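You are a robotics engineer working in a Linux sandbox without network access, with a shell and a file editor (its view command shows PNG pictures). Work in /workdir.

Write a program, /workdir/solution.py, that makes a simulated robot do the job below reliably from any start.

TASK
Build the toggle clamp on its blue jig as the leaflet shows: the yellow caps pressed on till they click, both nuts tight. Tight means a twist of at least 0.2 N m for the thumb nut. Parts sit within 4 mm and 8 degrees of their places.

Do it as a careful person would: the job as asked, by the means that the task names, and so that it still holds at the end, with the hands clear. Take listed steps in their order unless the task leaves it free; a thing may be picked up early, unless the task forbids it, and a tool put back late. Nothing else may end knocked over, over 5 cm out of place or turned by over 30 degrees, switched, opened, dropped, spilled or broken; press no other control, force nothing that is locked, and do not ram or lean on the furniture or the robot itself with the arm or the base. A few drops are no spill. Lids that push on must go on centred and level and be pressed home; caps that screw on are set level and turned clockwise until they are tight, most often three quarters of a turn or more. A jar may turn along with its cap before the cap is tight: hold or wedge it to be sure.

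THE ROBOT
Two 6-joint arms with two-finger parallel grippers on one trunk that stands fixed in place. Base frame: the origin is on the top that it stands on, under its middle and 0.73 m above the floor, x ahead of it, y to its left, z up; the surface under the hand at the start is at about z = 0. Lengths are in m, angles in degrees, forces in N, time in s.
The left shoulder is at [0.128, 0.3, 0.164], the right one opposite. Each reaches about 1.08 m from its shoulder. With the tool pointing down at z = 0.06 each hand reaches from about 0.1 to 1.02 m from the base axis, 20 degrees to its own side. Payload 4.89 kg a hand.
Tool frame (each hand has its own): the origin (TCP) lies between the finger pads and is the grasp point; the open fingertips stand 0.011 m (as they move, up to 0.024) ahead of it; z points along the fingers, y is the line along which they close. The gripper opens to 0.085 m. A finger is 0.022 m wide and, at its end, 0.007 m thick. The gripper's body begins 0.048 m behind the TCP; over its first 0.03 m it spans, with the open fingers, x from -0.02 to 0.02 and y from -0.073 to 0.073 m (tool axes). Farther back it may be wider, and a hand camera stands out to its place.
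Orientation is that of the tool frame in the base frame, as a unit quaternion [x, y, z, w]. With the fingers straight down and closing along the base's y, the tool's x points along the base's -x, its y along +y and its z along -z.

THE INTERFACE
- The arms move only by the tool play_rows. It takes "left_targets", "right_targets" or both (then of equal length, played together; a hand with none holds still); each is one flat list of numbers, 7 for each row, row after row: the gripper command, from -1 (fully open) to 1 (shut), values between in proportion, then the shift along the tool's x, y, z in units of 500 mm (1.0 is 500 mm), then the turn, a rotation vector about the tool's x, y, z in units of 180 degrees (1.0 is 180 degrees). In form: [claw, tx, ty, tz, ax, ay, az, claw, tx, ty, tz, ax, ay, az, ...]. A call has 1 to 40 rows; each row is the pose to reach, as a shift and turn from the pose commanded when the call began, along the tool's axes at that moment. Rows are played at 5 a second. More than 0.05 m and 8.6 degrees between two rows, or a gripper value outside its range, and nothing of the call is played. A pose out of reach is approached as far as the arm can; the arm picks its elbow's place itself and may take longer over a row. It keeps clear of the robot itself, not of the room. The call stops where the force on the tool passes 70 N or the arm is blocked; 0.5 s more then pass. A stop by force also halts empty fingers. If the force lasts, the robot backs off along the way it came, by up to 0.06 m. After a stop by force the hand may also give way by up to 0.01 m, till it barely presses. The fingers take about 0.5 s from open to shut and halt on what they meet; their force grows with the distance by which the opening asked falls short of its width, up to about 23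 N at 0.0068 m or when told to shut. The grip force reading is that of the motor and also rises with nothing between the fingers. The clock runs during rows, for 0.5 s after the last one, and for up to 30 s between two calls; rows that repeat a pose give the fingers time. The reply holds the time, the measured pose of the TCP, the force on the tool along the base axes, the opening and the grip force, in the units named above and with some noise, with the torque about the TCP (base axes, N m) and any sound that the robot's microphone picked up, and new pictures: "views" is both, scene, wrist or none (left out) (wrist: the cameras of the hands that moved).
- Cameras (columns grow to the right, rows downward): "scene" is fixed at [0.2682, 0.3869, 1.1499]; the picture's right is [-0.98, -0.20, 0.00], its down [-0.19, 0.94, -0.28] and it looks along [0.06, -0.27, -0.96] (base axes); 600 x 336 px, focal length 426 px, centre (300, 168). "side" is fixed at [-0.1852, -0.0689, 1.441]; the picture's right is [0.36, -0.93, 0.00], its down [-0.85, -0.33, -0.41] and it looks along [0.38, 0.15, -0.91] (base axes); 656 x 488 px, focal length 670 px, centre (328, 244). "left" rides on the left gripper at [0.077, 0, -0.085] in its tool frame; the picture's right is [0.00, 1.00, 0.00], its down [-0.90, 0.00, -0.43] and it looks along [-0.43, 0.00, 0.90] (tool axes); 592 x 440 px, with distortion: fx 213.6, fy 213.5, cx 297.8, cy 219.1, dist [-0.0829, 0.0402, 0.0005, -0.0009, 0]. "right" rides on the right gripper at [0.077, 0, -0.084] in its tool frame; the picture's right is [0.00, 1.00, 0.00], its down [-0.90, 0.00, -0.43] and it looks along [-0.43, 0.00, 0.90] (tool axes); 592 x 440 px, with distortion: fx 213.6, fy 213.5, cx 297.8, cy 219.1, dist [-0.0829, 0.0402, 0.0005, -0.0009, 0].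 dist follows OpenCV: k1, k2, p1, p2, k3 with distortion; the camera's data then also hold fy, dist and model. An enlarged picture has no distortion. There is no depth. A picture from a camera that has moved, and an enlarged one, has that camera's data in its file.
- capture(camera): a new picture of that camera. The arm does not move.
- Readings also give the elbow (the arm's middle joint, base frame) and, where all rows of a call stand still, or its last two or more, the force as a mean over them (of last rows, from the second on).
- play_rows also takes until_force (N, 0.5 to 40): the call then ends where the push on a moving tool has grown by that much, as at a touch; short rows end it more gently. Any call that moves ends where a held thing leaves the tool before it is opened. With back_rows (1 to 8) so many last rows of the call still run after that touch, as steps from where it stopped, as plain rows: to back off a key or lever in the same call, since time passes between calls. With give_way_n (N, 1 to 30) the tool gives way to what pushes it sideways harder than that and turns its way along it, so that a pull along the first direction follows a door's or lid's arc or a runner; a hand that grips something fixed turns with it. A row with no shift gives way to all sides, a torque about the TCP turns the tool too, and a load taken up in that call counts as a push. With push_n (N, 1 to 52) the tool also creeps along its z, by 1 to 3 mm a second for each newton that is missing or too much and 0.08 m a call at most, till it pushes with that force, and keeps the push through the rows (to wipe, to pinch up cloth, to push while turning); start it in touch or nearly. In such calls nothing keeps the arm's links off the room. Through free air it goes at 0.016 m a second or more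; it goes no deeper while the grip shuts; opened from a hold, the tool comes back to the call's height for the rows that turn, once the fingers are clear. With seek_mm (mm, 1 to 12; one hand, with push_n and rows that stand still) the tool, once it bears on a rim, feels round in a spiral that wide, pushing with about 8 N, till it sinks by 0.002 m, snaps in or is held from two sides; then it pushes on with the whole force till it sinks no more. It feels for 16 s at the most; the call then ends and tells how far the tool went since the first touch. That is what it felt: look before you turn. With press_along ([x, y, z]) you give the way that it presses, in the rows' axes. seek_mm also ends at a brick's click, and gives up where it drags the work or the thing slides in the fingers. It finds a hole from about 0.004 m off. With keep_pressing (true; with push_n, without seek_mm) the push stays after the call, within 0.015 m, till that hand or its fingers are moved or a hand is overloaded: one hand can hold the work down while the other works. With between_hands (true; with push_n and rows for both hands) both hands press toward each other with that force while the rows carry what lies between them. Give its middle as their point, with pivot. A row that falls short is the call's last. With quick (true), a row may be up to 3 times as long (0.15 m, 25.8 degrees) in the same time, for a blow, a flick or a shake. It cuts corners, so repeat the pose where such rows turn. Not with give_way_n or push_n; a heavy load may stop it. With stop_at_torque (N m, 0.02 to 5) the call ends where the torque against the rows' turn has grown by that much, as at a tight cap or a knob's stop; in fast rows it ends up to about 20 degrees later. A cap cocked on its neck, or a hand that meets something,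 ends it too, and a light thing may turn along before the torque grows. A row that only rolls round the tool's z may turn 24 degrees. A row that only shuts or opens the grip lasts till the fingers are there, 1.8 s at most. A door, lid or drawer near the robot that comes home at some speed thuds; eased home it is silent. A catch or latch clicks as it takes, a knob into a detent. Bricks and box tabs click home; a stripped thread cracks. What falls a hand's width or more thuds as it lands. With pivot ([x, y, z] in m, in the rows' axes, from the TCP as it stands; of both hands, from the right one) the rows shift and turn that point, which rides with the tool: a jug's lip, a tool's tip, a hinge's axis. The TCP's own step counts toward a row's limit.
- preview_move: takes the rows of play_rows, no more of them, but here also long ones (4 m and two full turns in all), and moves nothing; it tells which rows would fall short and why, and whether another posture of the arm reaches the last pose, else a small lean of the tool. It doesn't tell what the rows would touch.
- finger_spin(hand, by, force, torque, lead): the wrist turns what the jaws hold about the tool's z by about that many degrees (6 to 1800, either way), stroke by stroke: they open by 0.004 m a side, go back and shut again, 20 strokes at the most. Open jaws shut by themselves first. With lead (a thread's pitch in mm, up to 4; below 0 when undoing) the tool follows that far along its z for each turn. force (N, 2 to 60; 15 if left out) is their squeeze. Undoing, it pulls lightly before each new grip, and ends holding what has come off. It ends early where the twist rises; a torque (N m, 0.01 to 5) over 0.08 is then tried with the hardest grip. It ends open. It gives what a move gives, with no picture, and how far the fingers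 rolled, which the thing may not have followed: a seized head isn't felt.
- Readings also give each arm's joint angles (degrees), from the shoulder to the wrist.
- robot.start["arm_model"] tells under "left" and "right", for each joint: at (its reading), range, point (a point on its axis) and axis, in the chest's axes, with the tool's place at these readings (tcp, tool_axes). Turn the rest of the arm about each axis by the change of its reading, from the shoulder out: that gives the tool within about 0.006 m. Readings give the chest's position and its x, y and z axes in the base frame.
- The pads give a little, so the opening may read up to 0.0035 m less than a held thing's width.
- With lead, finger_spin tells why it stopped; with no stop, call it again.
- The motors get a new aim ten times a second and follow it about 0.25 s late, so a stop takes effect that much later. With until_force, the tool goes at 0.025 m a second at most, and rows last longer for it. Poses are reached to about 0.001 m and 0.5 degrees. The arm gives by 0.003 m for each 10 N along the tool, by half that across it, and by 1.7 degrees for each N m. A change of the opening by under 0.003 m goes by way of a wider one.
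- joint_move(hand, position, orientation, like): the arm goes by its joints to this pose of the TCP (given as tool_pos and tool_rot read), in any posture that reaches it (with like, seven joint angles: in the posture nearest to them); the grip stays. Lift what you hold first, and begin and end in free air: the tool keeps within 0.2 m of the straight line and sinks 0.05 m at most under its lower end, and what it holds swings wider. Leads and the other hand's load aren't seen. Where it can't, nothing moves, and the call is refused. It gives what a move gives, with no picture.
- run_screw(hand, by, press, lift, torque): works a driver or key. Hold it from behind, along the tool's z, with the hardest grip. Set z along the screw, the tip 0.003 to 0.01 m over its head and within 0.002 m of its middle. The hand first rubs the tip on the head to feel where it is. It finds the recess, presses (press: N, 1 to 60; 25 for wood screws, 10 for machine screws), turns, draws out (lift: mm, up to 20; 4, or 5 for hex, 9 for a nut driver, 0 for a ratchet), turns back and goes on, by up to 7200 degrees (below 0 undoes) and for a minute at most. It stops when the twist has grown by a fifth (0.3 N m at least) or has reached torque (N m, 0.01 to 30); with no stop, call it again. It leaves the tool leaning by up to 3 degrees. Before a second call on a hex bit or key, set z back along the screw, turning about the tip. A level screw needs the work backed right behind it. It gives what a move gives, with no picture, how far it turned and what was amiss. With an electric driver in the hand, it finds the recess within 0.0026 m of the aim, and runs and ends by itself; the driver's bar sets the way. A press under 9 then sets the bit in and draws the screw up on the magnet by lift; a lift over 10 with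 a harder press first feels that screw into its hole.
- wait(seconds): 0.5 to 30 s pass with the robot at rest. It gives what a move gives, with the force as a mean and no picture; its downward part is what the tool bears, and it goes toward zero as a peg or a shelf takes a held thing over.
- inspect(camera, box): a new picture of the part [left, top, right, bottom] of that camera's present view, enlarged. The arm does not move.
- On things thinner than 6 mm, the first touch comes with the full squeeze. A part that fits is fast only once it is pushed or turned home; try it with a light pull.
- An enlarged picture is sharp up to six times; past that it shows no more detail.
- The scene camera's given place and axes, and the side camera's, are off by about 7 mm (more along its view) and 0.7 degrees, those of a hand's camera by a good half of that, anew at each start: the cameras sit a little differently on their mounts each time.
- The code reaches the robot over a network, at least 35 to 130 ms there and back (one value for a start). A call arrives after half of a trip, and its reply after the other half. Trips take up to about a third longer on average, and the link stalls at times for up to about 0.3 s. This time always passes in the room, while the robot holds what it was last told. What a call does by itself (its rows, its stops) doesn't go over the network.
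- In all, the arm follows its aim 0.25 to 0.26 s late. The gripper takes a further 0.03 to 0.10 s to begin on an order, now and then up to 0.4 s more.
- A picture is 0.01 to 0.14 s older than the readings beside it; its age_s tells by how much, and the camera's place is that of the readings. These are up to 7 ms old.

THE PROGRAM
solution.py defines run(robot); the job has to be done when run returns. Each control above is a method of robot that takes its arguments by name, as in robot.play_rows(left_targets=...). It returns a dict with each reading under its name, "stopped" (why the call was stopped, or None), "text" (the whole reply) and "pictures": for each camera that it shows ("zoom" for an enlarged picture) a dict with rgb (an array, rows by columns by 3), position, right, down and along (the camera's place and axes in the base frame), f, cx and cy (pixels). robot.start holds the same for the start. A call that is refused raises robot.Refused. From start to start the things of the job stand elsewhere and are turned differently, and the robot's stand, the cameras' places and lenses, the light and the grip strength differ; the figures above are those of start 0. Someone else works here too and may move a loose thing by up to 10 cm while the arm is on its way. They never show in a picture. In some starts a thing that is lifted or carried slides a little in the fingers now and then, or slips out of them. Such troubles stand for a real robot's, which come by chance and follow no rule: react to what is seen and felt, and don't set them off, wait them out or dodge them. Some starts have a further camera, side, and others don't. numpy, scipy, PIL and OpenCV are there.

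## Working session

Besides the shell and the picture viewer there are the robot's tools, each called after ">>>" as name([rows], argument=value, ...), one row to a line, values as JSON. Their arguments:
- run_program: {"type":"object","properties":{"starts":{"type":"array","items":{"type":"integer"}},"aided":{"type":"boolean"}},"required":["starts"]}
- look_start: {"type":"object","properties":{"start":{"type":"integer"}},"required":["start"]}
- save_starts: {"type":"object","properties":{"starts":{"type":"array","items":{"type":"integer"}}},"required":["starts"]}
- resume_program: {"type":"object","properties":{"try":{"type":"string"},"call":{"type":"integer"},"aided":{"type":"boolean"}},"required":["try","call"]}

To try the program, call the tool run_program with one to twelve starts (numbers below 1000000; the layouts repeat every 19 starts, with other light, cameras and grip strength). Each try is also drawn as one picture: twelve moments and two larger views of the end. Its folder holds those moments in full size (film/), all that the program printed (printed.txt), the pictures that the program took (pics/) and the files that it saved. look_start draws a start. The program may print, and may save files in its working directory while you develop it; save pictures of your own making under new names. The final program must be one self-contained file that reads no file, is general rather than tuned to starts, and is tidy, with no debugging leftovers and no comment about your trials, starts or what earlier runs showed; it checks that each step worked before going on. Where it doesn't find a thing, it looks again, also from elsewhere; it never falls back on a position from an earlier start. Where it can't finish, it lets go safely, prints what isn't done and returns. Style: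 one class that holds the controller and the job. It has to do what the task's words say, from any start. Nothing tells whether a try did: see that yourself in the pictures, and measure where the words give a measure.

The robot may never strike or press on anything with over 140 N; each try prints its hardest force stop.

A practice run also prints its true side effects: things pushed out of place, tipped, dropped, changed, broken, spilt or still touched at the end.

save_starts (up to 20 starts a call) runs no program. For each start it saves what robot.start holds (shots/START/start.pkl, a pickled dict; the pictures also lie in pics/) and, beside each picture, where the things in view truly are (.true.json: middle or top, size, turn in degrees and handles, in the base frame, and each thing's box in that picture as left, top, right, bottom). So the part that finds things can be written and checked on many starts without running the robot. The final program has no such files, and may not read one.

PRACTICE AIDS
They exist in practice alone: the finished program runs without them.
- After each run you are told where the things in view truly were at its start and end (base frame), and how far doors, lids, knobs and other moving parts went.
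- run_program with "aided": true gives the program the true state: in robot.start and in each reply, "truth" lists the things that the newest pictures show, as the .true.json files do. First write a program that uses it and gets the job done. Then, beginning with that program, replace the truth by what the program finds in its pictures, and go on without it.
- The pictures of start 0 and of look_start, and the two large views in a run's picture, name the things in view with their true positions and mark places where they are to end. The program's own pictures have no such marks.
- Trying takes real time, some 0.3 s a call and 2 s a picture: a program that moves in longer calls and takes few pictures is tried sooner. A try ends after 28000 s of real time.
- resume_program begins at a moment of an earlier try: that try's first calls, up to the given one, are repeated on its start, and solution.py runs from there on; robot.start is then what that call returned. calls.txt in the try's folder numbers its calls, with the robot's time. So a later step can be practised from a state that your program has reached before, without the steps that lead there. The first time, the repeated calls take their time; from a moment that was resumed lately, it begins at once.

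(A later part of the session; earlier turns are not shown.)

```bash
cd /workdir; cat dev/p1_geom.py dev/p2_parts.py
```

```text
"""Builds the toggle clamp on its jig. Lengths are in mm, angles in degrees, poses are 4x4 matrices."""
import functools
import itertools
import re
from types import SimpleNamespace as Record

import cv2
import numpy as np
from scipy.spatial.distance import cdist
from scipy.spatial.transform import Rotation

X, Y, Z = np.eye(3)


# ---------------------------------------------------------------- poses

def shift(x=0.0, y=0.0, z=0.0):
    pose = np.eye(4)
    pose[:3, 3] = x, y, z
    return pose


def turn(vector, about=(0, 0, 0)):
    """The turn by a rotation vector round a point."""
    pose = np.eye(4)
    pose[:3, :3] = Rotation.from_rotvec(np.array(vector, float), degrees=True).as_matrix()
    pose[:3, 3] = about - pose[:3, :3] @ about
    return pose


def inverse(pose):
    back = np.eye(4)
    back[:3, :3] = pose[:3, :3].T
    back[:3, 3] = -pose[:3, :3].T @ pose[:3, 3]
    return back


def apply(pose, points):
    return np.asarray(points) @ pose[:3, :3].T + pose[:3, 3]


def rotation_vector(pose):
    return Rotation.from_matrix(pose[:3, :3]).as_rotvec(degrees=True)


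def unit(vectors):
    return vectors / np.maximum(np.linalg.norm(vectors, axis=-1, keepdims=True), 1e-9)


def length(vector):
    return float(np.linalg.norm(vector))


def angle_between(a, b):
    return float(np.degrees(np.arctan2(length(np.cross(a, b)), np.dot(a, b))))


def heading(vector):
    return float(np.degrees(np.arctan2(vector[1], vector[0])))


def wrap(angle):
    return (angle + 180) % 360 - 180


def ramp(value, low, high):
    return np.clip((value - low) / (high - low), 0, 1)


def placed_at(pose, point):
    """The pose's orientation at another point."""
    moved = pose.copy()
    moved[:3, 3] = point
    return moved


# ---------------------------------------------------------------- shapes

def circle(centre, radius):
    angles = np.linspace(0, 2 * np.pi, 40, endpoint=False)
    return np.asarray(centre, float) + radius * np.c_[np.cos(angles), np.sin(angles)]


def rounded(corners, radii):
    """A polygon with filleted corners."""
    corners = np.asarray(corners, float)
    points = []
    for before, corner, after, radius in zip(np.roll(corners, 1, 0), corners, np.roll(corners, -1, 0),
                                             np.broadcast_to(radii, len(corners))):
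        if radius == 0:
            points.append(corner)
            continue
        a, b = unit(before - corner), unit(after - corner)
        half = np.arccos(a @ b) / 2
        centre = corner + unit(a + b) * radius / np.sin(half)
        first, last = (heading(corner + side * radius / np.tan(half) - centre) for side in (a, b))
        angles = np.radians(first + wrap(last - first) * np.linspace(0, 1, 10))
        points.extend(centre + radius * np.c_[np.cos(angles), np.sin(angles)])
    return np.array(points)


def rectangle(x0, x1, y0, y1, radii=0):
    return rounded([(x0, y0), (x1, y0), (x1, y1), (x0, y1)], radii)


def bar(joints, width, round_ends=True):
    """The outline of a flat bar along a line of joints, rounded outside each bend."""
    joints, half = np.array(joints, float), width / 2
    ways = unit(np.diff(joints, axis=0))
    if round_ends:
        joints[[0, -1]] += half * np.array([-ways[0], ways[-1]])
    into, out = np.vstack([ways[:1], ways]), np.vstack([ways, ways[-1:]])
    mitres = half * (into + out)[:, ::-1] * [1, -1] / (1 + (into * out).sum(1))[:, None]
    bends = np.sign(into[:, 0] * out[:, 1] - into[:, 1] * out[:, 0])
    right, left = half * (bends > 0), half * (bends < 0)
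    right[[0, -1]] = left[[0, -1]] = 0.999 * half * round_ends
    return rounded(np.vstack([joints + mitres, (joints - mitres)[::-1]]), np.r_[right, left[::-1]])


def resample(outline, spacing):
    """Evenly spaced points on a closed outline, and its direction at each."""
    closed = np.vstack([outline, outline[:1]])
    along = np.r_[0, np.cumsum(np.linalg.norm(np.diff(closed, axis=0), axis=1))]
    count = max(14, int(along[-1] / spacing))
    at = (np.arange(count) + 0.5) * along[-1] / count

    def points(distances):
        return np.stack([np.interp(distances % along[-1], along, column) for column in closed.T], 1)
    return points(at), unit(points(at + 0.4) - points(at - 0.4))


def prism(outline, z0, z1, holes=(), rims=(0.4, 1.0), sides=0.7, frame=np.eye(4), spacing=2.0):
    """An extruded outline. rims and sides tell how well its lower and upper rim and its side edges show."""
    low, high = np.r_[outline.min(0), z0], np.r_[outline.max(0), z1]
    mask = np.zeros(np.ceil((high - low)[1::-1] * 4).astype(int) + 1, np.uint8)
    rings = [outline] + [circle(centre, radius) for centre, radius in holes]
    for ring, value in zip(rings, [1] + [0] * len(holes)):
        cv2.fillPoly(mask, [np.round((ring - low[:2]) * 64).astype(np.int32)], value, shift=4)
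    mask = cv2.erode(mask, np.ones((3, 3), np.uint8), borderValue=0)
    edges = [np.zeros((0, 7))]
    for ring in rings:
        points, ways = resample(ring, spacing if ring is outline else spacing / 2)
        for z, weight in zip((z0, z1), rims):
            if weight:
                level = np.ones((len(points), 1))
                edges.append(np.c_[apply(frame, np.c_[points, z * level]),
                                   np.c_[ways, 0 * level] @ frame[:3, :3].T, weight * level])
    return Record(outline=outline, low=low, high=high, mask=mask > 0, frame=frame, back=inverse(frame),
                  edges=np.vstack(edges), sides=sides, spacing=spacing)


def pin(centre, radius, z0, z1, chamfer, sides=0.7):
    """A round pin with a chamfered tip."""
    return [prism(circle(centre, radius), z0, z1 - chamfer, rims=(0, 0.5), sides=sides),
            prism(circle(centre, radius - chamfer), z1 - chamfer, z1, rims=(0, 0.5), sides=0)]


def hidden(solids, pose, points, eye):
    """Which of the points a body at this pose hides from the eye."""
    result = np.zeros(len(points), bool)
    back = inverse(pose)
    for solid in solids:
        if solid.high[2] - solid.low[2] < 1:
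            continue
        start = apply(solid.back @ back, points)
        way = apply(solid.back @ back, eye) - start
        way[np.abs(way) < 1e-6] = 1e-6
        a, b = (solid.low + 0.2 - start) / way, (solid.high - 0.2 - start) / way
        enter, leave = np.maximum(np.minimum(a, b).max(1), 0), np.minimum(np.maximum(a, b).min(1), 1)
        meet = np.flatnonzero((enter < leave) & ~result)
        steps = enter[meet, None] + (leave - enter)[meet, None] * np.linspace(0, 1, 14)
        cells = ((start[meet, None, :2] + steps[..., None] * way[meet, None, :2] - solid.low[:2]) * 4 + 0.5).astype(int)
        result[meet] = solid.mask[cells[..., 1], cells[..., 0]].any(1)
    return result


def all_edges(solids, eye):
    """Rows of point, direction and weight: the rims, and the side edges that stand out from this eye."""
    edges = []
    for solid in solids:
        edges.append(solid.edges)
        if solid.sides:
            ways = np.roll(solid.outline, -1, 0) - solid.outline
            sight = apply(solid.back, eye)[:2] - solid.outline
            facing = ways[:, 0] * sight[:, 1] > ways[:, 1] * sight[:, 0]
            height = solid.high[2] - solid.low[2]
            count = max(1, int(height / solid.spacing / 1.5))
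            levels = solid.low[2] + (np.arange(count) + 0.5) * height / count
            points = [(*corner, z) for corner in solid.outline[facing != np.roll(facing, 1)] for z in levels]
            if points:
                edges.append(np.c_[apply(solid.frame, points),
                                   np.tile([*solid.frame[:3, 2], solid.sides], (len(points), 1))])
    return np.vstack(edges)


# ---------------------------------------------------------------- the kit
# Parts are drawn as they lie in the finished clamp: the origin is the left stud, z = 0 is a part's underside.

LEFT_STUD, RIGHT_STUD, ARM_PIN, LINK_PIN = np.array([(0.0, 0.0), (75.0, 0.0), (22.0, 30.0), (62.0, 42.0)])
ARM_END, HANDLE_END = np.array([(-79.2, 68.9), (147.5, 118.9)])
BORE = 4.25
BOARD_TOP, JIG_TOP = 10.0, 25.0


def painted(colour, solid):
    solid.colour = colour
    return solid


def body_points(solid, spacing):
    """Points all over a solid's surface, and points well inside it."""
    low, high = solid.low, solid.high
    depth = cv2.distanceTransform(np.pad(solid.mask, 1).astype(np.uint8), cv2.DIST_L2, 3)[1:-1, 1:-1] / 4
    rows, columns = np.mgrid[spacing * 2:len(depth):spacing * 4, spacing * 2:depth.shape[1]:spacing * 4]
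    grid, depth = np.c_[columns.ravel(), rows.ravel()] / 4 + low[:2], depth[rows, columns].ravel()
    rim = resample(solid.outline, spacing)[0]
    layers = [(rim, z) for z in np.linspace(low[2], high[2], 2 + int((high[2] - low[2]) / spacing))]
    layers += [(grid[depth > 0], low[2]), (grid[depth > 0], high[2])]
    inner = grid[depth > min(2.5, depth.max() / 2)]
    return (apply(solid.frame, np.vstack([np.c_[flat, np.full(len(flat), z)] for flat, z in layers])),
            apply(solid.frame, np.c_[inner, np.full(len(inner), 0.3 * low[2] + 0.7 * high[2])]))


def shape(name, solids, period=360, leans=(), falls=(), grips=(), spacing=2):
    """A rigid thing that looks the same when turned by period (0: round). It may lie leaning, or fallen over."""
    surfaces, probes = [], {}
    for solid in solids:
        surface, inner = body_points(solid, spacing)
        surfaces.append(surface)
        if hasattr(solid, "colour"):
            probes[solid.colour] = np.vstack([probes.get(solid.colour, np.zeros((0, 3))), inner])
    points = np.vstack(surfaces)
    centre = (points.min(0) + points.max(0)) / 2
    return Record(name=name, solids=solids, period=period, points=points, probes=probes, centre=centre,
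                  radius=np.linalg.norm(points - centre, axis=1).max(), grips=grips,
                  leans=[0 * Z, *leans], falls=list(falls),
                  symmetries=np.array([turn(angle * Z, centre) for angle in range(0, 360, period or 30)]))


def grip(point, along, width, depth, fits=True, roll=0):
    """Jaws shut on a width round a point, camera along a heading, tips depth past it. fits: good for fitting."""
    frame = shift(*point) @ turn(along * Z) @ turn((180 + roll) * X)
    return Record(frame=frame, width=width, depth=depth, fits=fits)


def pin_grips(centre, top):
    """Grips from all sides on a round pin, which serve to move a part out of a tight spot."""
    return [grip((*centre, top - 6), along, 7.8, 6, fits=False) for along in range(0, 180, 30)]


def face_grip(point, thickness):
    """A grip on the upper and lower face, which serves to turn a part that lies on its side."""
    return grip(point, 0, thickness, 6, fits=False, roll=90)


def flat(point):
    return np.r_[point, 0.0]


def jig_shape():
    outlines = [rectangle(-16, 91, -42, 13), bar([ARM_END, LEFT_STUD, ARM_PIN], 18), bar([RIGHT_STUD, LINK_PIN], 18),
                bar([ARM_PIN, LINK_PIN, HANDLE_END], 18), rectangle(-25, 45, 109, 121)]
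    marks = [prism(outline, 0.3, 0.3, rims=(0, 1), sides=0, spacing=3) for outline in outlines]
    for mark in marks:
        for other in outlines:
            if other is not mark.outline:
                mark.edges = mark.edges[[cv2.pointPolygonTest(other.astype(np.float32), tuple(edge[:2]), True) < -1
                                         for edge in mark.edges]]
    plate = prism(rectangle(-104.4, 164.3, -59.5, 134.3, 9.8), BOARD_TOP - JIG_TOP, 0, rims=(0, 0.4), sides=0, spacing=8)
    posts = [(-19.45, -25, 3, 9), (94.45, -25, 3, 9), (-8, -45.35, 3, 9), (83, -45.35, 3, 9), (40, 16.3, 3, 4.7),
             (86, 16.3, 3, 4.7), (-72.2, 46.4, 3, 12), (-55.9, 65.1, 3, 12), (50.15, 38.35, 3, 11), (73.8, 45.6, 3, 11),
             (22, 30, 5.7, 4.2), (62, 42, 5.7, 5), (-64, 55.8, 7, 5), (138.5, 110.6, 7, 14.8)]
    return shape("jig", [painted("blue", plate)] + marks + [prism(circle((x, y), radius), 0, top, rims=(0, 0), sides=0)
                                                            for x, y, radius, top in posts], spacing=3)


def foot_shape():
    plate = prism(rectangle(-15.9, 90.9, -36.3, 12.9, (0, 0, 8, 8)), 0, 4.9)
    plate.edges = plate.edges[plate.edges[:, 1] > -36]
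    flange = prism(rectangle(-15.9, 90.9, 0, 28, (0, 0, 1.5, 1.5)), 35.9, 41.9, rims=(1, 1), frame=turn(90 * X),
                   holes=[((3, 17), 3.4), ((72, 17), 3.4)])
    studs = pin(LEFT_STUD, 3.95, 5, 45, 1.1) + pin(RIGHT_STUD, 3.95, 5, 45, 1.1)
    return shape("foot", [painted("steel", plate), flange] + studs, leans=[11 * X, -11 * X, 7 * Y, -7 * Y],
                 falls=[90 * X, 157 * X, -103 * X, 90 * Y, -90 * Y],
                 grips=[grip((x, -38.9, 18), 0, 6, 9) for x in (37.5, 25, 50)]
                 + [grip((x, -38.9, 18), 0, 6, 9, fits=False) for x in (-6, 81)] + [face_grip((37.5, 4, 2.5), 5)]
                 + [grip((37.5, -14.5, 4), 0, 54.8, 6, fits=False)]
                 + pin_grips(LEFT_STUD, 40) + pin_grips(RIGHT_STUD, 40))


def arm_shape():
    way = unit(ARM_END)
    bolt = shift(*(ARM_END - 1.2 * way), 6.3) @ turn((heading(way) + 90) * Z) @ turn(90 * Y)
    solids = [painted("black", prism(bar([ARM_END, LEFT_STUD, ARM_PIN], 18), 0, 12, holes=[(LEFT_STUD, BORE)])),
              *pin(ARM_PIN, 3.9, 12, 30.7, 1.35), prism(circle((0, 0), 2.9), -15.8, 23.6, rims=(0.3, 0), sides=0.3, frame=bolt),
              prism(circle((0, 0), 5), 23.6, 36.2, rims=(0.3, 0.3), sides=0.3, frame=bolt)]
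    return shape("arm", solids, falls=[(139, -73, 0), (3, -171, 0), (-98, 43, 0), (82, -39, 0)],
                 grips=[grip((*(along * way), 6), heading(-way), 18, 4.3) for along in (38, 50, 62)]
                 + [face_grip((*(45 * way), 6), 12)] + pin_grips(ARM_PIN, 30))


def link_shape():
    way, middle = unit(LINK_PIN - RIGHT_STUD), (LINK_PIN + RIGHT_STUD) / 2
    solids = [painted("yellow", prism(bar([RIGHT_STUD, LINK_PIN], 18), 0, 12, holes=[(RIGHT_STUD, BORE)])),
              *pin(LINK_PIN, 3.9, 12, 30.7, 1.35)]
    return shape("link", solids, falls=[90 * flat(way), -90 * flat(way), (156, 33, 0)],
                 grips=[grip((*(middle - back * way), 6), heading(-way), 18, 4.3) for back in (2, 7)]
                 + [grip((*middle, 6), heading(way) + 90, 62, 4.3, fits=False), face_grip((*(middle - 8 * way), 6), 12)]
                 + pin_grips(LINK_PIN, 30))


def handle_shape():
    way = unit(HANDLE_END - LINK_PIN)
    neck = shift(*LINK_PIN) @ turn(heading(way) * Z)
    plate = prism(bar([ARM_PIN, LINK_PIN, LINK_PIN + 38 * way], 18), 2, 12, holes=[(ARM_PIN, BORE), (LINK_PIN, BORE)])
    plate.edges = plate.edges[(plate.edges[:, :2] - LINK_PIN) @ way < 27]
    sleeve = prism(rectangle(28.2, 114.9, -10.8, 10.8, 3.5), 2.5, 11.3, rims=(0.4, 0.6), sides=0, frame=neck)
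    return shape("handle", [painted("steel", plate), painted("red", sleeve)], falls=[180 * X, (67, 60, 0), (-72, -52, 0)],
                 grips=[grip((*(LINK_PIN + along * way), 7), heading(-way), 21.7, 4.8) for along in (34, 44)]
                 + [face_grip((*(LINK_PIN + 40 * way), 7), 8.8)])


def strap_shape():
    holes = [(LEFT_STUD, 4.35), (RIGHT_STUD, 4.35)]
    solids = [painted("steel", prism(bar([LEFT_STUD, RIGHT_STUD], 19), 10.5, 16.5, holes=holes, rims=(0.6, 1)))]
    solids += [prism(circle(hole[0], 8.4), 0, 10.5, holes=[hole], rims=(0.5, 0)) for hole in holes]
    return shape("strap", solids, period=180, leans=[8 * Y], falls=[180 * X, 87 * X],
                 grips=[grip((x, 0, 13.5), 0, 19, 6) for x in (42, 33)]
                 + [face_grip((37.5, 0, 13.5), 6), grip((37.5, 0, 12), 0, 19, 0, fits=False)])


def cap_shape():
    solids = [prism(circle((0, 0), 8), 0, 11, holes=[((0, 0), 4.1)], rims=(0.6, 0), sides=1, spacing=1.2),
              painted("yellow", prism(circle((0, 0), 8), 1, 11, rims=(0, 1), sides=0, spacing=1.2)),
              prism(circle((0, 0), 6), 11, 12.5, rims=(0, 0.4), sides=0, spacing=1.2)]
    return shape("cap", solids, period=0, falls=[90 * X, 180 * X, 45 * X], grips=[grip((0, 0, 6), 0, 16, 4.3)])


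def nut_shape():
    solids = [painted("yellow", prism(circle((0, 0), 12.85), 3.7, 14, holes=[((0, 0), BORE)], spacing=1.5)),
              prism(circle((0, 0), 8), 0, 3.7, holes=[((0, 0), 4.8)], rims=(0.7, 0), spacing=1.5)]
    return shape("nut", solids, period=0, falls=[25 * X, 50 * X, 90 * X, 180 * X], grips=[grip((0, 0, 9), 0, 26, 5.5)])


def tip_reach(opening):
    """How far the fingertips stand ahead of the TCP."""
    return np.sqrt(57 ** 2 - (opening / 2 - 5.5) ** 2) - 32.85


@functools.lru_cache(maxsize=None)
def gripper_shape(opening):
    """The fingers, their links and the palm in the tool frame, for an opening in whole mm."""
    tip, inner = tip_reach(opening), opening / 2
    upright = np.array([[0, 0, 1, 0], [1, 0, 0, 0], [0, 1, 0, 0], [0, 0, 0, 1.0]])
    pieces = [(rectangle(inner, inner + 7, tip - 38, tip), 11), (rectangle(inner + 6, inner + 13.5, tip - 38, tip - 6), 8),
              (np.array([(inner - 0.5, tip - 38), (inner + 15, tip - 37), (inner + 31, tip - 44),
                         (max(inner + 31, 62), -75), (1, -75), (1, -55)]), 20), (rectangle(0, 37, -85, -48), 20)]
    return shape("gripper", [prism(outline * [side, 1], -half, half, rims=(0, 0), sides=0, frame=upright)
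                             for outline, half in pieces for side in (1, -1)], spacing=3)
```

```bash
cd /workdir; cat dev/p3_vision.py dev/p4_reach.py
```

```text
# ---------------------------------------------------------------- seeing
# A view holds an undistorted picture, its camera's pose, and the gripper that stands in front of it.

UNSEEN = 38


def project(view, points):
    local = apply(inverse(view.camera), points)
    depth = np.maximum(local[..., 2:], 1.0)
    return local[..., :2] / depth * view.f + view.centre, depth[..., 0]


def on_level(view, pixels, z):
    """Where the rays through these pixels meet the height z."""
    rays = np.c_[(np.asarray(pixels, float) - view.centre) / view.f, np.ones(len(pixels))] @ view.camera[:3, :3].T
    eye = view.camera[:3, 3]
    return eye + rays * (z - eye[2]) / np.minimum(rays[:, 2:], -0.3)


def toward_camera(view, part, pose, rise):
    """The pose moved along the line of sight, so that it rises by that much."""
    way = view.camera[:3, 3] - apply(pose, part.centre)
    return shift(*way / way[2] * rise) @ pose


def smoothed(view, step):
    if step not in view.cache:
        view.cache[step] = cv2.GaussianBlur(view.rgb.astype(np.float32), (0, 0), 0.65 * step)
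    return view.cache[step]


def sample(image, pixels):
    pixels = pixels.astype(np.float32)
    return cv2.remap(image, pixels[..., 0], pixels[..., 1], cv2.INTER_LINEAR, borderMode=cv2.BORDER_REPLICATE)


def open_pixels(view):
    """1 where the picture shows the room, 0 at its rim and on the gripper."""
    if "open" not in view.cache:
        height, width = view.rgb.shape[:2]
        mask = np.zeros((height, width), np.uint8)
        mask[2:-2, 2:-2] = 1
        for solid in view.gripper.solids:
            corners = [(*corner, z) for corner in solid.outline for z in (solid.low[2], solid.high[2])]
            pixels = project(view, apply(view.tool @ solid.frame, corners))[0]
            cv2.fillConvexPoly(mask, cv2.convexHull(np.clip(pixels, -9000, 9000).astype(np.int32)), 0)
        view.cache["open"] = cv2.erode(mask, np.ones((7, 7), np.uint8))
    return view.cache["open"]


def in_sight(view, points, bodies):
    """Which points lie in the picture with neither the gripper nor one of the bodies before them."""
    pixels = project(view, points)[0]
    seen = (pixels > 3).all(1) & (pixels < np.array(view.rgb.shape[1::-1]) - 4).all(1)
    for part, pose in [(view.gripper, view.tool), *bodies]:
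        if seen.any():
            seen[seen] = ~hidden(part.solids, pose, points[seen], view.camera[:3, 3])
    return seen


def visible_edges(view, part, pose, others=()):
    """The part's edges that this view shows, and their share of those that an open view would show."""
    eye = view.camera[:3, 3]
    edges = all_edges(part.solids, apply(inverse(pose), eye))
    edges = edges[~hidden(part.solids, pose, apply(pose, edges[:, :3]), eye)]
    seen = in_sight(view, apply(pose, edges[:, :3]), others)
    return edges[seen], edges[seen, 6].sum() / edges[:, 6].sum()


def nearest_edges(view, pose, edges, reach):
    """Searches across each model edge, reach mm to either side, for an edge in the picture."""
    points = apply(pose, edges[:, :3])
    pixels, depth = project(view, points)
    ways = unit(project(view, points + 0.1 * edges[:, 3:6] @ pose[:3, :3].T)[0] - pixels)
    normals = ways[:, ::-1] * [1, -1]
    scale = view.f / np.median(depth)
    span = min(max(1.3, reach * scale), 40)
    step = max(1, int(span / 7))
    count = int(np.ceil(span / step)) + 2
    across = np.arange(-count, count + 1) * step
    line = pixels[:, None] + normals[:, None] * across[:, None]
    profile = sum(sample(smoothed(view, step), line + ways[:, None] * aside * step) for aside in (-1.5, 0, 1.5)) / 3
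    slope = np.linalg.norm(profile[:, 2:] - profile[:, :-2], axis=2) / 2
    before, peak, after = slope[:, :-2], slope[:, 1:-1], slope[:, 2:]
    offsets = across[2:-2] + step * np.clip(0.5 * (before - after) / np.minimum(before - 2 * peak + after, -1e-6), -1, 1)
    contrast = np.where((peak >= before) & (peak > after), peak, 0)
    best = np.arange(len(edges)), (contrast / (contrast + 10) * np.exp(-0.8 * (offsets / span) ** 2)).argmax(1)
    slant = np.c_[normals, -(normals * (pixels - view.centre)).sum(1) / view.f] * (view.f / scale / depth)[:, None]
    return Record(points=points, offset=offsets[best] / scale, contrast=contrast[best], weight=edges[:, 6],
                  across=slant @ view.camera[:3, :3].T, reach=span / scale, pixel=1 / scale)


def motion_rows(found, pivot):
    """How a shift and a turn about the pivot move the model across its edges in the picture."""
    return np.c_[found.across, np.radians(np.cross(found.points - pivot, found.across))]


def solve_robustly(rows, founds, stiffness, pull):
    """The step that best closes the gaps between model and picture, with outliers set aside."""
    offsets = np.concatenate([found.offset for found in founds])
    trust = np.concatenate([found.weight * found.contrast / (found.contrast + 8) / max(0.3, found.pixel) ** 2
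                            for found in founds])
    spread = np.concatenate([np.full(len(found.offset), 0.5 * found.reach) for found in founds])
    step = np.zeros(rows.shape[1])
    for _ in range(4):
        weighted = rows.T * trust / (1 + ((offsets - rows @ step) / spread) ** 2) ** 2
        step = np.linalg.solve(weighted @ rows + stiffness, weighted @ offsets + pull)
    return step


def refine(part, pose, views, reaches, slack=(20, 20, 20, 30, 30, 30), others=()):
    """Moves the model onto the edges in the views. slack: how far it may be off, along and about its own axes."""
    axes = np.kron(np.eye(2), pose[:3, :3])
    prior = axes @ np.diag(1 / np.array(slack, float) ** 2) @ axes.T
    first, edges = pose, None
    for index, reach in enumerate(reaches):
        if index % 3 == 0:
            edges = [visible_edges(view, part, pose, others)[0] for view in views]
        founds = [nearest_edges(view, pose, seen, reach) for view, seen in zip(views, edges) if len(seen) > 8]
        if not founds:
            break
        pivot = apply(pose, part.centre)
        strayed = np.r_[apply(first, part.centre) - pivot, rotation_vector(first @ inverse(pose))]
        damping = np.diag([0.3, 0.3, 0.3, 0.05, 0.05, 0.05]) * min(reach, 2)
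        step = solve_robustly(np.vstack([motion_rows(found, pivot) for found in founds]), founds,
                              prior + damping, prior @ strayed)
        pose = shift(*step[:3]) @ turn(step[3:], pivot) @ pose
    return pose


def edge_support(part, pose, view, others=()):
    """The share of the model's visible edges that the picture bears out, overall and in the worst direction."""
    edges, share = visible_edges(view, part, pose, others)
    if len(edges) <= 8:
        return 0.0
    found = nearest_edges(view, pose, edges, 0.6)
    near = np.exp(-0.5 * (found.offset / max(0.3, 0.6 * found.pixel)) ** 2)
    borne = near * found.contrast ** 2 / (found.contrast ** 2 + 3 ** 2)
    normals = unit(found.across @ view.camera[:3, :2])
    worst = min(np.average(borne, weights=found.weight * (normals @ way) ** 4 + 1e-6) for way in circle((0, 0), 1)[:20:2])
    return float(np.average(borne, weights=found.weight) + worst) / 2 * min(1.0, share / 0.3)


def colour_map(view, colour):
    """How well each pixel has one of the kit's colours, 0 to 255."""
    if colour not in view.cache:
        red, green, blue = smoothed(view, 1).transpose(2, 0, 1)
        top = np.maximum(np.maximum(red, green), blue) + 10
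        shade, warmth, chill = top / np.percentile(top[::8, ::8], 70), (np.minimum(red, green) - blue) / top, (blue - red) / top
        yellow, scarlet = ramp(warmth, 0.12, 0.26), ramp((red - green) / top, 0.3, 0.45)
        match = {"yellow": yellow * (1 - scarlet), "red": scarlet, "blue": ramp(chill, 0.15, 0.28),
                 "black": (1 - yellow) * (1 - scarlet) * ramp(shade, 0.85, 0.6),
                 "steel": ramp(warmth, 0.4, 0.25) * (1 - scarlet) * ramp(chill, 0.4, 0.25) * ramp(shade, 0.2, 0.35)}
        view.cache.update({name: (255 * value).astype(np.uint8) for name, value in match.items()})
    return view.cache[colour]


def colour_support(part, pose, view, others=()):
    """How well the picture has the part's plain colours where the part should be, 0 to 1."""
    support, image = 1.0, smoothed(view, 1)
    for colour, probes in part.probes.items():
        points = apply(pose, probes[::1 + len(probes) // 150])
        points = points[in_sight(view, points, others)]
        if len(points) < 3:
            support *= 0.8
            continue
        pixels, depth = project(view, points[None])
        steps = np.eye(2) * 0.8 * view.f / np.median(depth)
        texture = np.linalg.norm([sample(image, pixels + step) - sample(image, pixels - step) for step in steps], axis=(0, 3))
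        support *= min(1.0, sample(colour_map(view, colour), pixels).mean() / 165) * ramp(np.median(texture), 66, 24)
    return support


def likeness(part, pose, view, others=()):
    return edge_support(part, pose, view, others) * colour_support(part, pose, view, others)


def cue_maps(view, window, cell, z):
    """Maps of a level window of the room: how clearly an edge in each of 8 directions, and each colour, shows."""
    key = (*window, cell, z)
    if key not in view.cache:
        x0, y0, columns, rows = window
        ys, xs = (np.mgrid[:2 * rows, :2 * columns] - 0.5) * cell / 2
        pixels, depth = project(view, np.dstack([xs + x0, ys + y0, np.full(xs.shape, z)]))
        image = sample(smoothed(view, max(1, int(cell / 2 * view.f / np.median(depth)))), pixels)
        dx, dy = (cv2.Sobel(image, cv2.CV_32F, *order) / 8 for order in ((1, 0), (0, 1)))
        xx, yy, xy = (np.einsum("ijk,ijk->ij", a, b) for a, b in ((dx, dx), (dy, dy), (dx, dy)))
        power, shown = xx + yy + 1e-6, sample(open_pixels(view), pixels) > 0
        clear = 255 * np.sqrt(power) / (np.sqrt(power) + 3)
        maps = {colour: sample(colour_map(view, colour), pixels) for colour in ("yellow", "red", "blue", "black", "steel")}
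        for way in range(8):
            c, s = np.float32([np.cos(way * np.pi / 8), np.sin(way * np.pi / 8)])
            maps[way] = (clear * ((xx * s * s + yy * c * c - 2 * xy * s * c) / power) ** 4).astype(np.uint8)
        view.cache[key] = {cue: cv2.dilate(np.where(shown, value, UNSEEN), np.ones((2, 2), np.uint8))[1::2, 1::2].copy()
                           for cue, value in maps.items()}
    return view.cache[key]


def match_outline(view, part, tilt, level, cell):
    """Poses of a part that lies at this tilt on this level, the best first, found by sliding its cues about."""
    height, width = view.rgb.shape[:2]
    corners = on_level(view, [(0, 0), (width, 0), (0, height), (width, height)], level)[:, :2]
    low = corners.min(0) // cell * cell
    columns, rows = ((corners.max(0) - low) // cell).astype(int)
    lying = turn(tilt) @ shift(*-part.centre)
    lying = shift(z=level - apply(lying, part.points)[:, 2].min()) @ lying
    eye = part.centre + 1000 * lying[2, :3]
    edges = all_edges(part.solids, eye)
    edges = edges[~hidden(part.solids, np.eye(4), edges[:, :3], eye) & (np.abs(edges[:, 3:6] @ lying[2, :3]) < 0.8)]
    parallels = np.abs(edges[:, 3:6] @ edges[:, 3:6].T) ** 16 @ edges[:, 6] ** 2
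    share = np.cumsum(edges[:, 6] ** 2 / np.sqrt(parallels))
    edges = edges[np.searchsorted(share, (np.arange(90) + 0.5) * share[-1] / 90)]
    probes = [(colour, point) for colour, points in part.probes.items()
              for point in points[np.linspace(0, len(points) - 1, 12 if colour == "steel" else 30).astype(int)]]
    period, margin = part.period if abs(lying[2, 2]) > 0.999 else 360, int(part.radius / cell) + 2
    best, best_yaw, padded = np.zeros((rows, columns), np.uint16), np.zeros((rows, columns)), {}
    for yaw in np.arange(0, max(period, 1), min(15, np.degrees(1.8 * cell / part.radius))):
        pose = turn(yaw * Z) @ lying
        points, ways = apply(pose, [*edges[:, :3], *(point for _, point in probes)]), edges[:, 3:6] @ pose[:3, :3].T
        cues = (np.round(np.arctan2(ways[:, 1], ways[:, 0]) * 8 / np.pi) % 8).tolist() + [colour for colour, _ in probes]
        total = np.zeros((rows, columns), np.uint16)
        for (column, row, z), cue in zip((np.round(points / (cell, cell, 4)).astype(int) + (margin, margin, 0)).tolist(), cues):
            if (z, cue) not in padded:
                cue_map = cue_maps(view, (*low, columns, rows), cell, 4 * z)[cue]
                padded[z, cue] = np.pad(cue_map, margin, constant_values=UNSEEN).astype(np.uint16)
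            total += padded[z, cue][row:row + rows, column:column + columns]
        best_yaw[total > best] = yaw
        np.maximum(best, total, out=best)
    peaks = np.argwhere(best == cv2.dilate(best, np.ones((7, 7), np.uint8)))
    for row, column in peaks[np.argsort(-1.0 * best[tuple(peaks.T)])][:40]:
        yield shift(*(low + cell * np.array([column, row]))) @ turn(best_yaw[row, column] * Z) @ lying


def calibrate_camera(jig, pose, views):
    """Fits the level jig's pose and the error of the camera's mount together. Returns both."""
    mount, first = inverse(views[0].nominal) @ views[0].camera, pose
    prior = np.diag(1 / np.array([20, 20, 0.005, 0.001, 0.001, 5, 6, 6, 6, 1, 1, 1]) ** 2)
    for reach in (12, 10, 8, 6, 5, 4, 3, 2, 1.5, 1, 0.7, 0.5, 0.5):
        pivot, founds, rows = apply(pose, jig.centre), [], []
        for view in views:
            edges = visible_edges(view, jig, pose)[0]
            if len(edges) > 8:
                founds.append(nearest_edges(view, pose, edges, reach))
                camera_rows = motion_rows(founds[-1], view.camera[:3, 3]) @ np.kron(np.eye(2), view.camera[:3, :3])
                rows.append(np.c_[motion_rows(founds[-1], pivot), -camera_rows])
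        if not founds:
            break
        strayed = np.r_[apply(first, jig.centre) - pivot, rotation_vector(first @ inverse(pose)),
                        -mount[:3, 3], -rotation_vector(mount)]
        step = solve_robustly(np.vstack(rows), founds, prior, prior @ strayed)
        pose = shift(*step[:3]) @ turn(step[3:6], pivot) @ pose
        mount = mount @ shift(*step[6:9]) @ turn(step[9:])
        for view in views:
            view.camera = view.nominal @ mount
            view.cache.pop("open", None)
    return pose, mount


# ---------------------------------------------------------------- reaching

DETOUR, MOST_LEAN = 14, 68


def arm_figures(model, chest):
    """The lengths of an arm, from the robot's own description of it."""
    points, axes = 1000 * (np.array(model["point"]) + chest), np.array(model["axis"])
    tcp = 1000 * (np.array(model["tcp"]) + chest)

    def span(a, b):
        return length(np.cross(points[b] - points[a], axes[1]))
    offset = (points[5] - points[0]) @ axes[1]
    return Record(base=points[0], side=np.sign(offset), offset=abs(offset), upper=span(1, 3), fore=span(3, 4),
                  wrist=abs((points[6] - points[5]) @ axes[5]), hand=abs((tcp - points[5]) @ axes[6]))


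def posture(arm, tool):
    """The arm's elbow-up posture for a tool pose, or None where there is none."""
    wrist = tool[:3, 3] - arm.hand * tool[:3, 2]
    radius = length((wrist - arm.base)[:2])
    if radius < arm.offset + 25:
        return None
    bearing = heading(wrist - arm.base) - arm.side * np.degrees(np.arcsin(arm.offset / radius))
    ahead = np.array([np.cos(np.radians(bearing)), np.sin(np.radians(bearing)), 0])
    aside = np.array([-ahead[1], ahead[0], 0])
    link = np.cross(tool[:3, 2], aside)
    if length(link) < 0.35:
        return None
    link = unit(link)
    out, up = (wrist - arm.wrist * link - arm.base) @ np.array([ahead, Z]).T
    bend = np.arccos(np.clip((out ** 2 + up ** 2 - arm.upper ** 2 - arm.fore ** 2) / (2 * arm.upper * arm.fore), -1, 1))
    if not 12 < np.degrees(bend) < 160:
        return None
    lean = np.arctan2(out, up) - np.arctan2(arm.fore * np.sin(bend), arm.upper + arm.fore * np.cos(bend))
    roll = np.degrees(np.arctan2(np.cross(-link, tool[:3, 0]) @ tool[:3, 2], -link @ tool[:3, 0]))
    return Record(bearing=bearing, roll=roll, wrist=wrist, link=link, inward=arm.side * aside,
                  elbow=arm.base + arm.upper * (np.sin(lean) * ahead + np.cos(lean) * Z),
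                  knuckle=arm.base + out * ahead + up * Z)


def spheres(*capsules):
    """Rows of centre and radius that fill the capsules."""
    counts = [capsule[3] for capsule in capsules]
    starts, ends = (np.repeat([(*capsule[end], capsule[2]) for capsule in capsules], counts, axis=0) for end in (0, 1))
    return starts + (ends - starts) * np.array([[index / max(1, count - 1)] for count in counts for index in range(count)])


def arm_spheres(arm, tool, joints):
    """The arm as three sets of spheres: base to elbow, the forearm, and the wrist with the hand."""
    base, inward, elbow, knuckle = arm.base, joints.inward, joints.elbow, joints.knuckle
    inner = spheres((base - 140 * Z, base - 110 * Z, 74, 2), (base - 70 * Z, base + 15 * Z, 62, 4),
                    (base, base + 150 * inward, 62, 6), (base + 138 * inward, elbow + 138 * inward, 56, 13),
                    (elbow + 150 * inward, elbow, 62, 5))
    middle = spheres((elbow + 7 * inward, knuckle + 7 * inward, 48, 12), (knuckle, knuckle + 145 * inward, 46, 5))
    fixtures = apply(tool, [(0, 0, -85), (0, -50, -55), (0, 50, -55), (55, 0, -100), (82, 0, -90), (-48, 0, -85)])
    outer = spheres((knuckle + arm.offset * inward, joints.wrist + 20 * joints.link, 44, 4),
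                    (joints.wrist - 15 * tool[:3, 2], fixtures[0], 42, 7), (fixtures[1], fixtures[2], 24, 4),
                    (fixtures[3], fixtures[4], 22, 2), (fixtures[5], fixtures[5], 26, 1), (tool[:3, 3], tool[:3, 3], 24, 1))
    return inner, middle, outer


def gap(first, second):
    return float((cdist(first[:, :3], second[:, :3]) - first[:, 3:] - second[:, 3]).min())


def straight(start, end, step, turn_step=7.0, pivot=(0, 0, 0)):
    """Poses along a straight line, the start left out. The turn is about the pivot, given in the tool frame."""
    way, spin = apply(end, pivot) - apply(start, pivot), rotation_vector(end @ inverse(start))
    count = max(1, int(np.ceil(max(length(way) / step, length(spin) / turn_step))))
    return [shift(*(way * part)) @ turn(spin * part, apply(start, pivot)) @ start for part in np.arange(1, count + 1) / count]


def sweep(arm, start, end):
    """Poses along an arc round the arm's base, with the hand turning the way that its last joint allows."""
    first, last = posture(arm, start), posture(arm, end)
    if first is None or last is None:
        return straight(start, end, 40)
    yaw = wrap(last.bearing - first.bearing) - (last.roll - first.roll)
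    rest = rotation_vector(inverse(start) @ turn(-yaw * Z) @ end)
    a, b = start[:3, 3] - arm.base, end[:3, 3] - arm.base
    swing = wrap(heading(b) - heading(a))
    b = apply(turn(-swing * Z), b)
    distance = length(b - a) + np.radians(abs(swing)) * max(length(a[:2]), length(b[:2]))
    count = max(1, int(np.ceil(max(distance / 44, (abs(yaw) + length(rest)) / 8))))
    return [placed_at(turn(yaw * part * Z) @ start @ turn(rest * part), arm.base + apply(turn(swing * part * Z), a + (b - a) * part))
            for part in np.arange(1, count + 1) / count]


def hand_down(point, yaw=0.0, pitch=0.0):
    """The tool pointing down at a point; at yaw 0 its camera looks ahead, and pitch turns the camera downward."""
    return shift(*point) @ turn(yaw * Z) @ turn((180 + pitch) * Y)


def hand_boxes(width, opening):
    """Half of a hand that shuts from an opening to a width, as boxes: from x, to x, from y, to y and up to z."""
    tip, half = tip_reach(width), opening / 2
    return [(-11, 11, width / 2, half + 7, tip), (-8, 8, width / 2, half + 13.5, tip - 6),
            (-20, 20, 0, max(half + 31, 62), tip - 38), (-75, 104, 0, 30, -66), (-46, 46, 0, 46, -72)]


def hand_gap(points, width, opening):
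    """The least distance from points in the tool frame to the hand, 6 at the most."""
    x, y, z = points[points[:, 2] < 30].T
    y = np.abs(y)
    return min(functools.reduce(np.maximum, (x0 - x, x - x1, y0 - y, y - y1, z - end)).min(initial=6)
               for x0, x1, y0, y1, end in hand_boxes(width, opening))


def alike(part, pose):
    """The poses in which the part looks the same."""
    return pose @ part.symmetries


def apart(part, first, second):
    """How far the part has to move at most from one pose to the other."""
    if part.period == 0:
        axis = part.centre + part.radius * np.array([Z, -Z])
        return np.linalg.norm(apply(first, axis) - apply(second, axis), axis=1).max()
    points = part.points[::20]
    return min(np.linalg.norm(apply(first, points) - apply(pose, points), axis=1).max() for pose in alike(part, second))


def holds(part):
    """The ways to hold a part, the best first. Each has the part's pose in the tool frame and tells if it suits fitting."""
    ways = []
    for (rank, grip), flip, pitch, slide, shy in itertools.product(
            enumerate(part.grips), (0, 180) if part.period else (0,), range(-180, 180, 15), (0, 7, -7), (0, 2, 3.5)):
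        tool = grip.frame @ turn(flip * Z) @ turn(pitch * Y) @ shift(slide, 0, grip.depth - shy - tip_reach(grip.width))
        fits = grip.fits and (pitch == slide == 0 if part.name == "nut" else abs(pitch) <= 30)
        cost = min(rank, 3) + flip / 120 + (abs(pitch) / 4 if fits else DETOUR) + abs(slide) / 2.5 + shy ** 2 / 1.5
        ways.append(Record(held=inverse(tool), width=grip.width, fits=fits, cost=cost))
    return sorted(ways, key=lambda way: way.cost)


def set_upright(part, way):
    """The pose over level ground at which a part held this way is best let go to end upright, and its cost."""
    tool = inverse(way.held)
    hand = apply(tool, [(x, y, end) for x0, x1, _, y1, end in hand_boxes(way.width, way.width + 12)
                        for x in (x0, x1) for y in (y1, -y1)])
    slant, axis = angle_between(-tool[:3, 2], Z), unit(np.cross(Z, tool[:3, 2]))
    choices = []
    for tilt in np.linspace(max(0, slant - MOST_LEAN + 1), slant, 12):
        pose = turn(tilt * axis) @ shift(*-part.centre)
        bottom = (part.points @ pose[2, :3]).min()
        fall = max(0, bottom + 1.5 - (hand @ pose[2, :3]).min())
        choices.append((shift(z=fall - bottom - pose[2, 3]) @ pose, (tilt / 15) ** 2 + (slant - tilt) / 15 + fall / 2))
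    return min(choices, key=lambda choice: choice[1])
```

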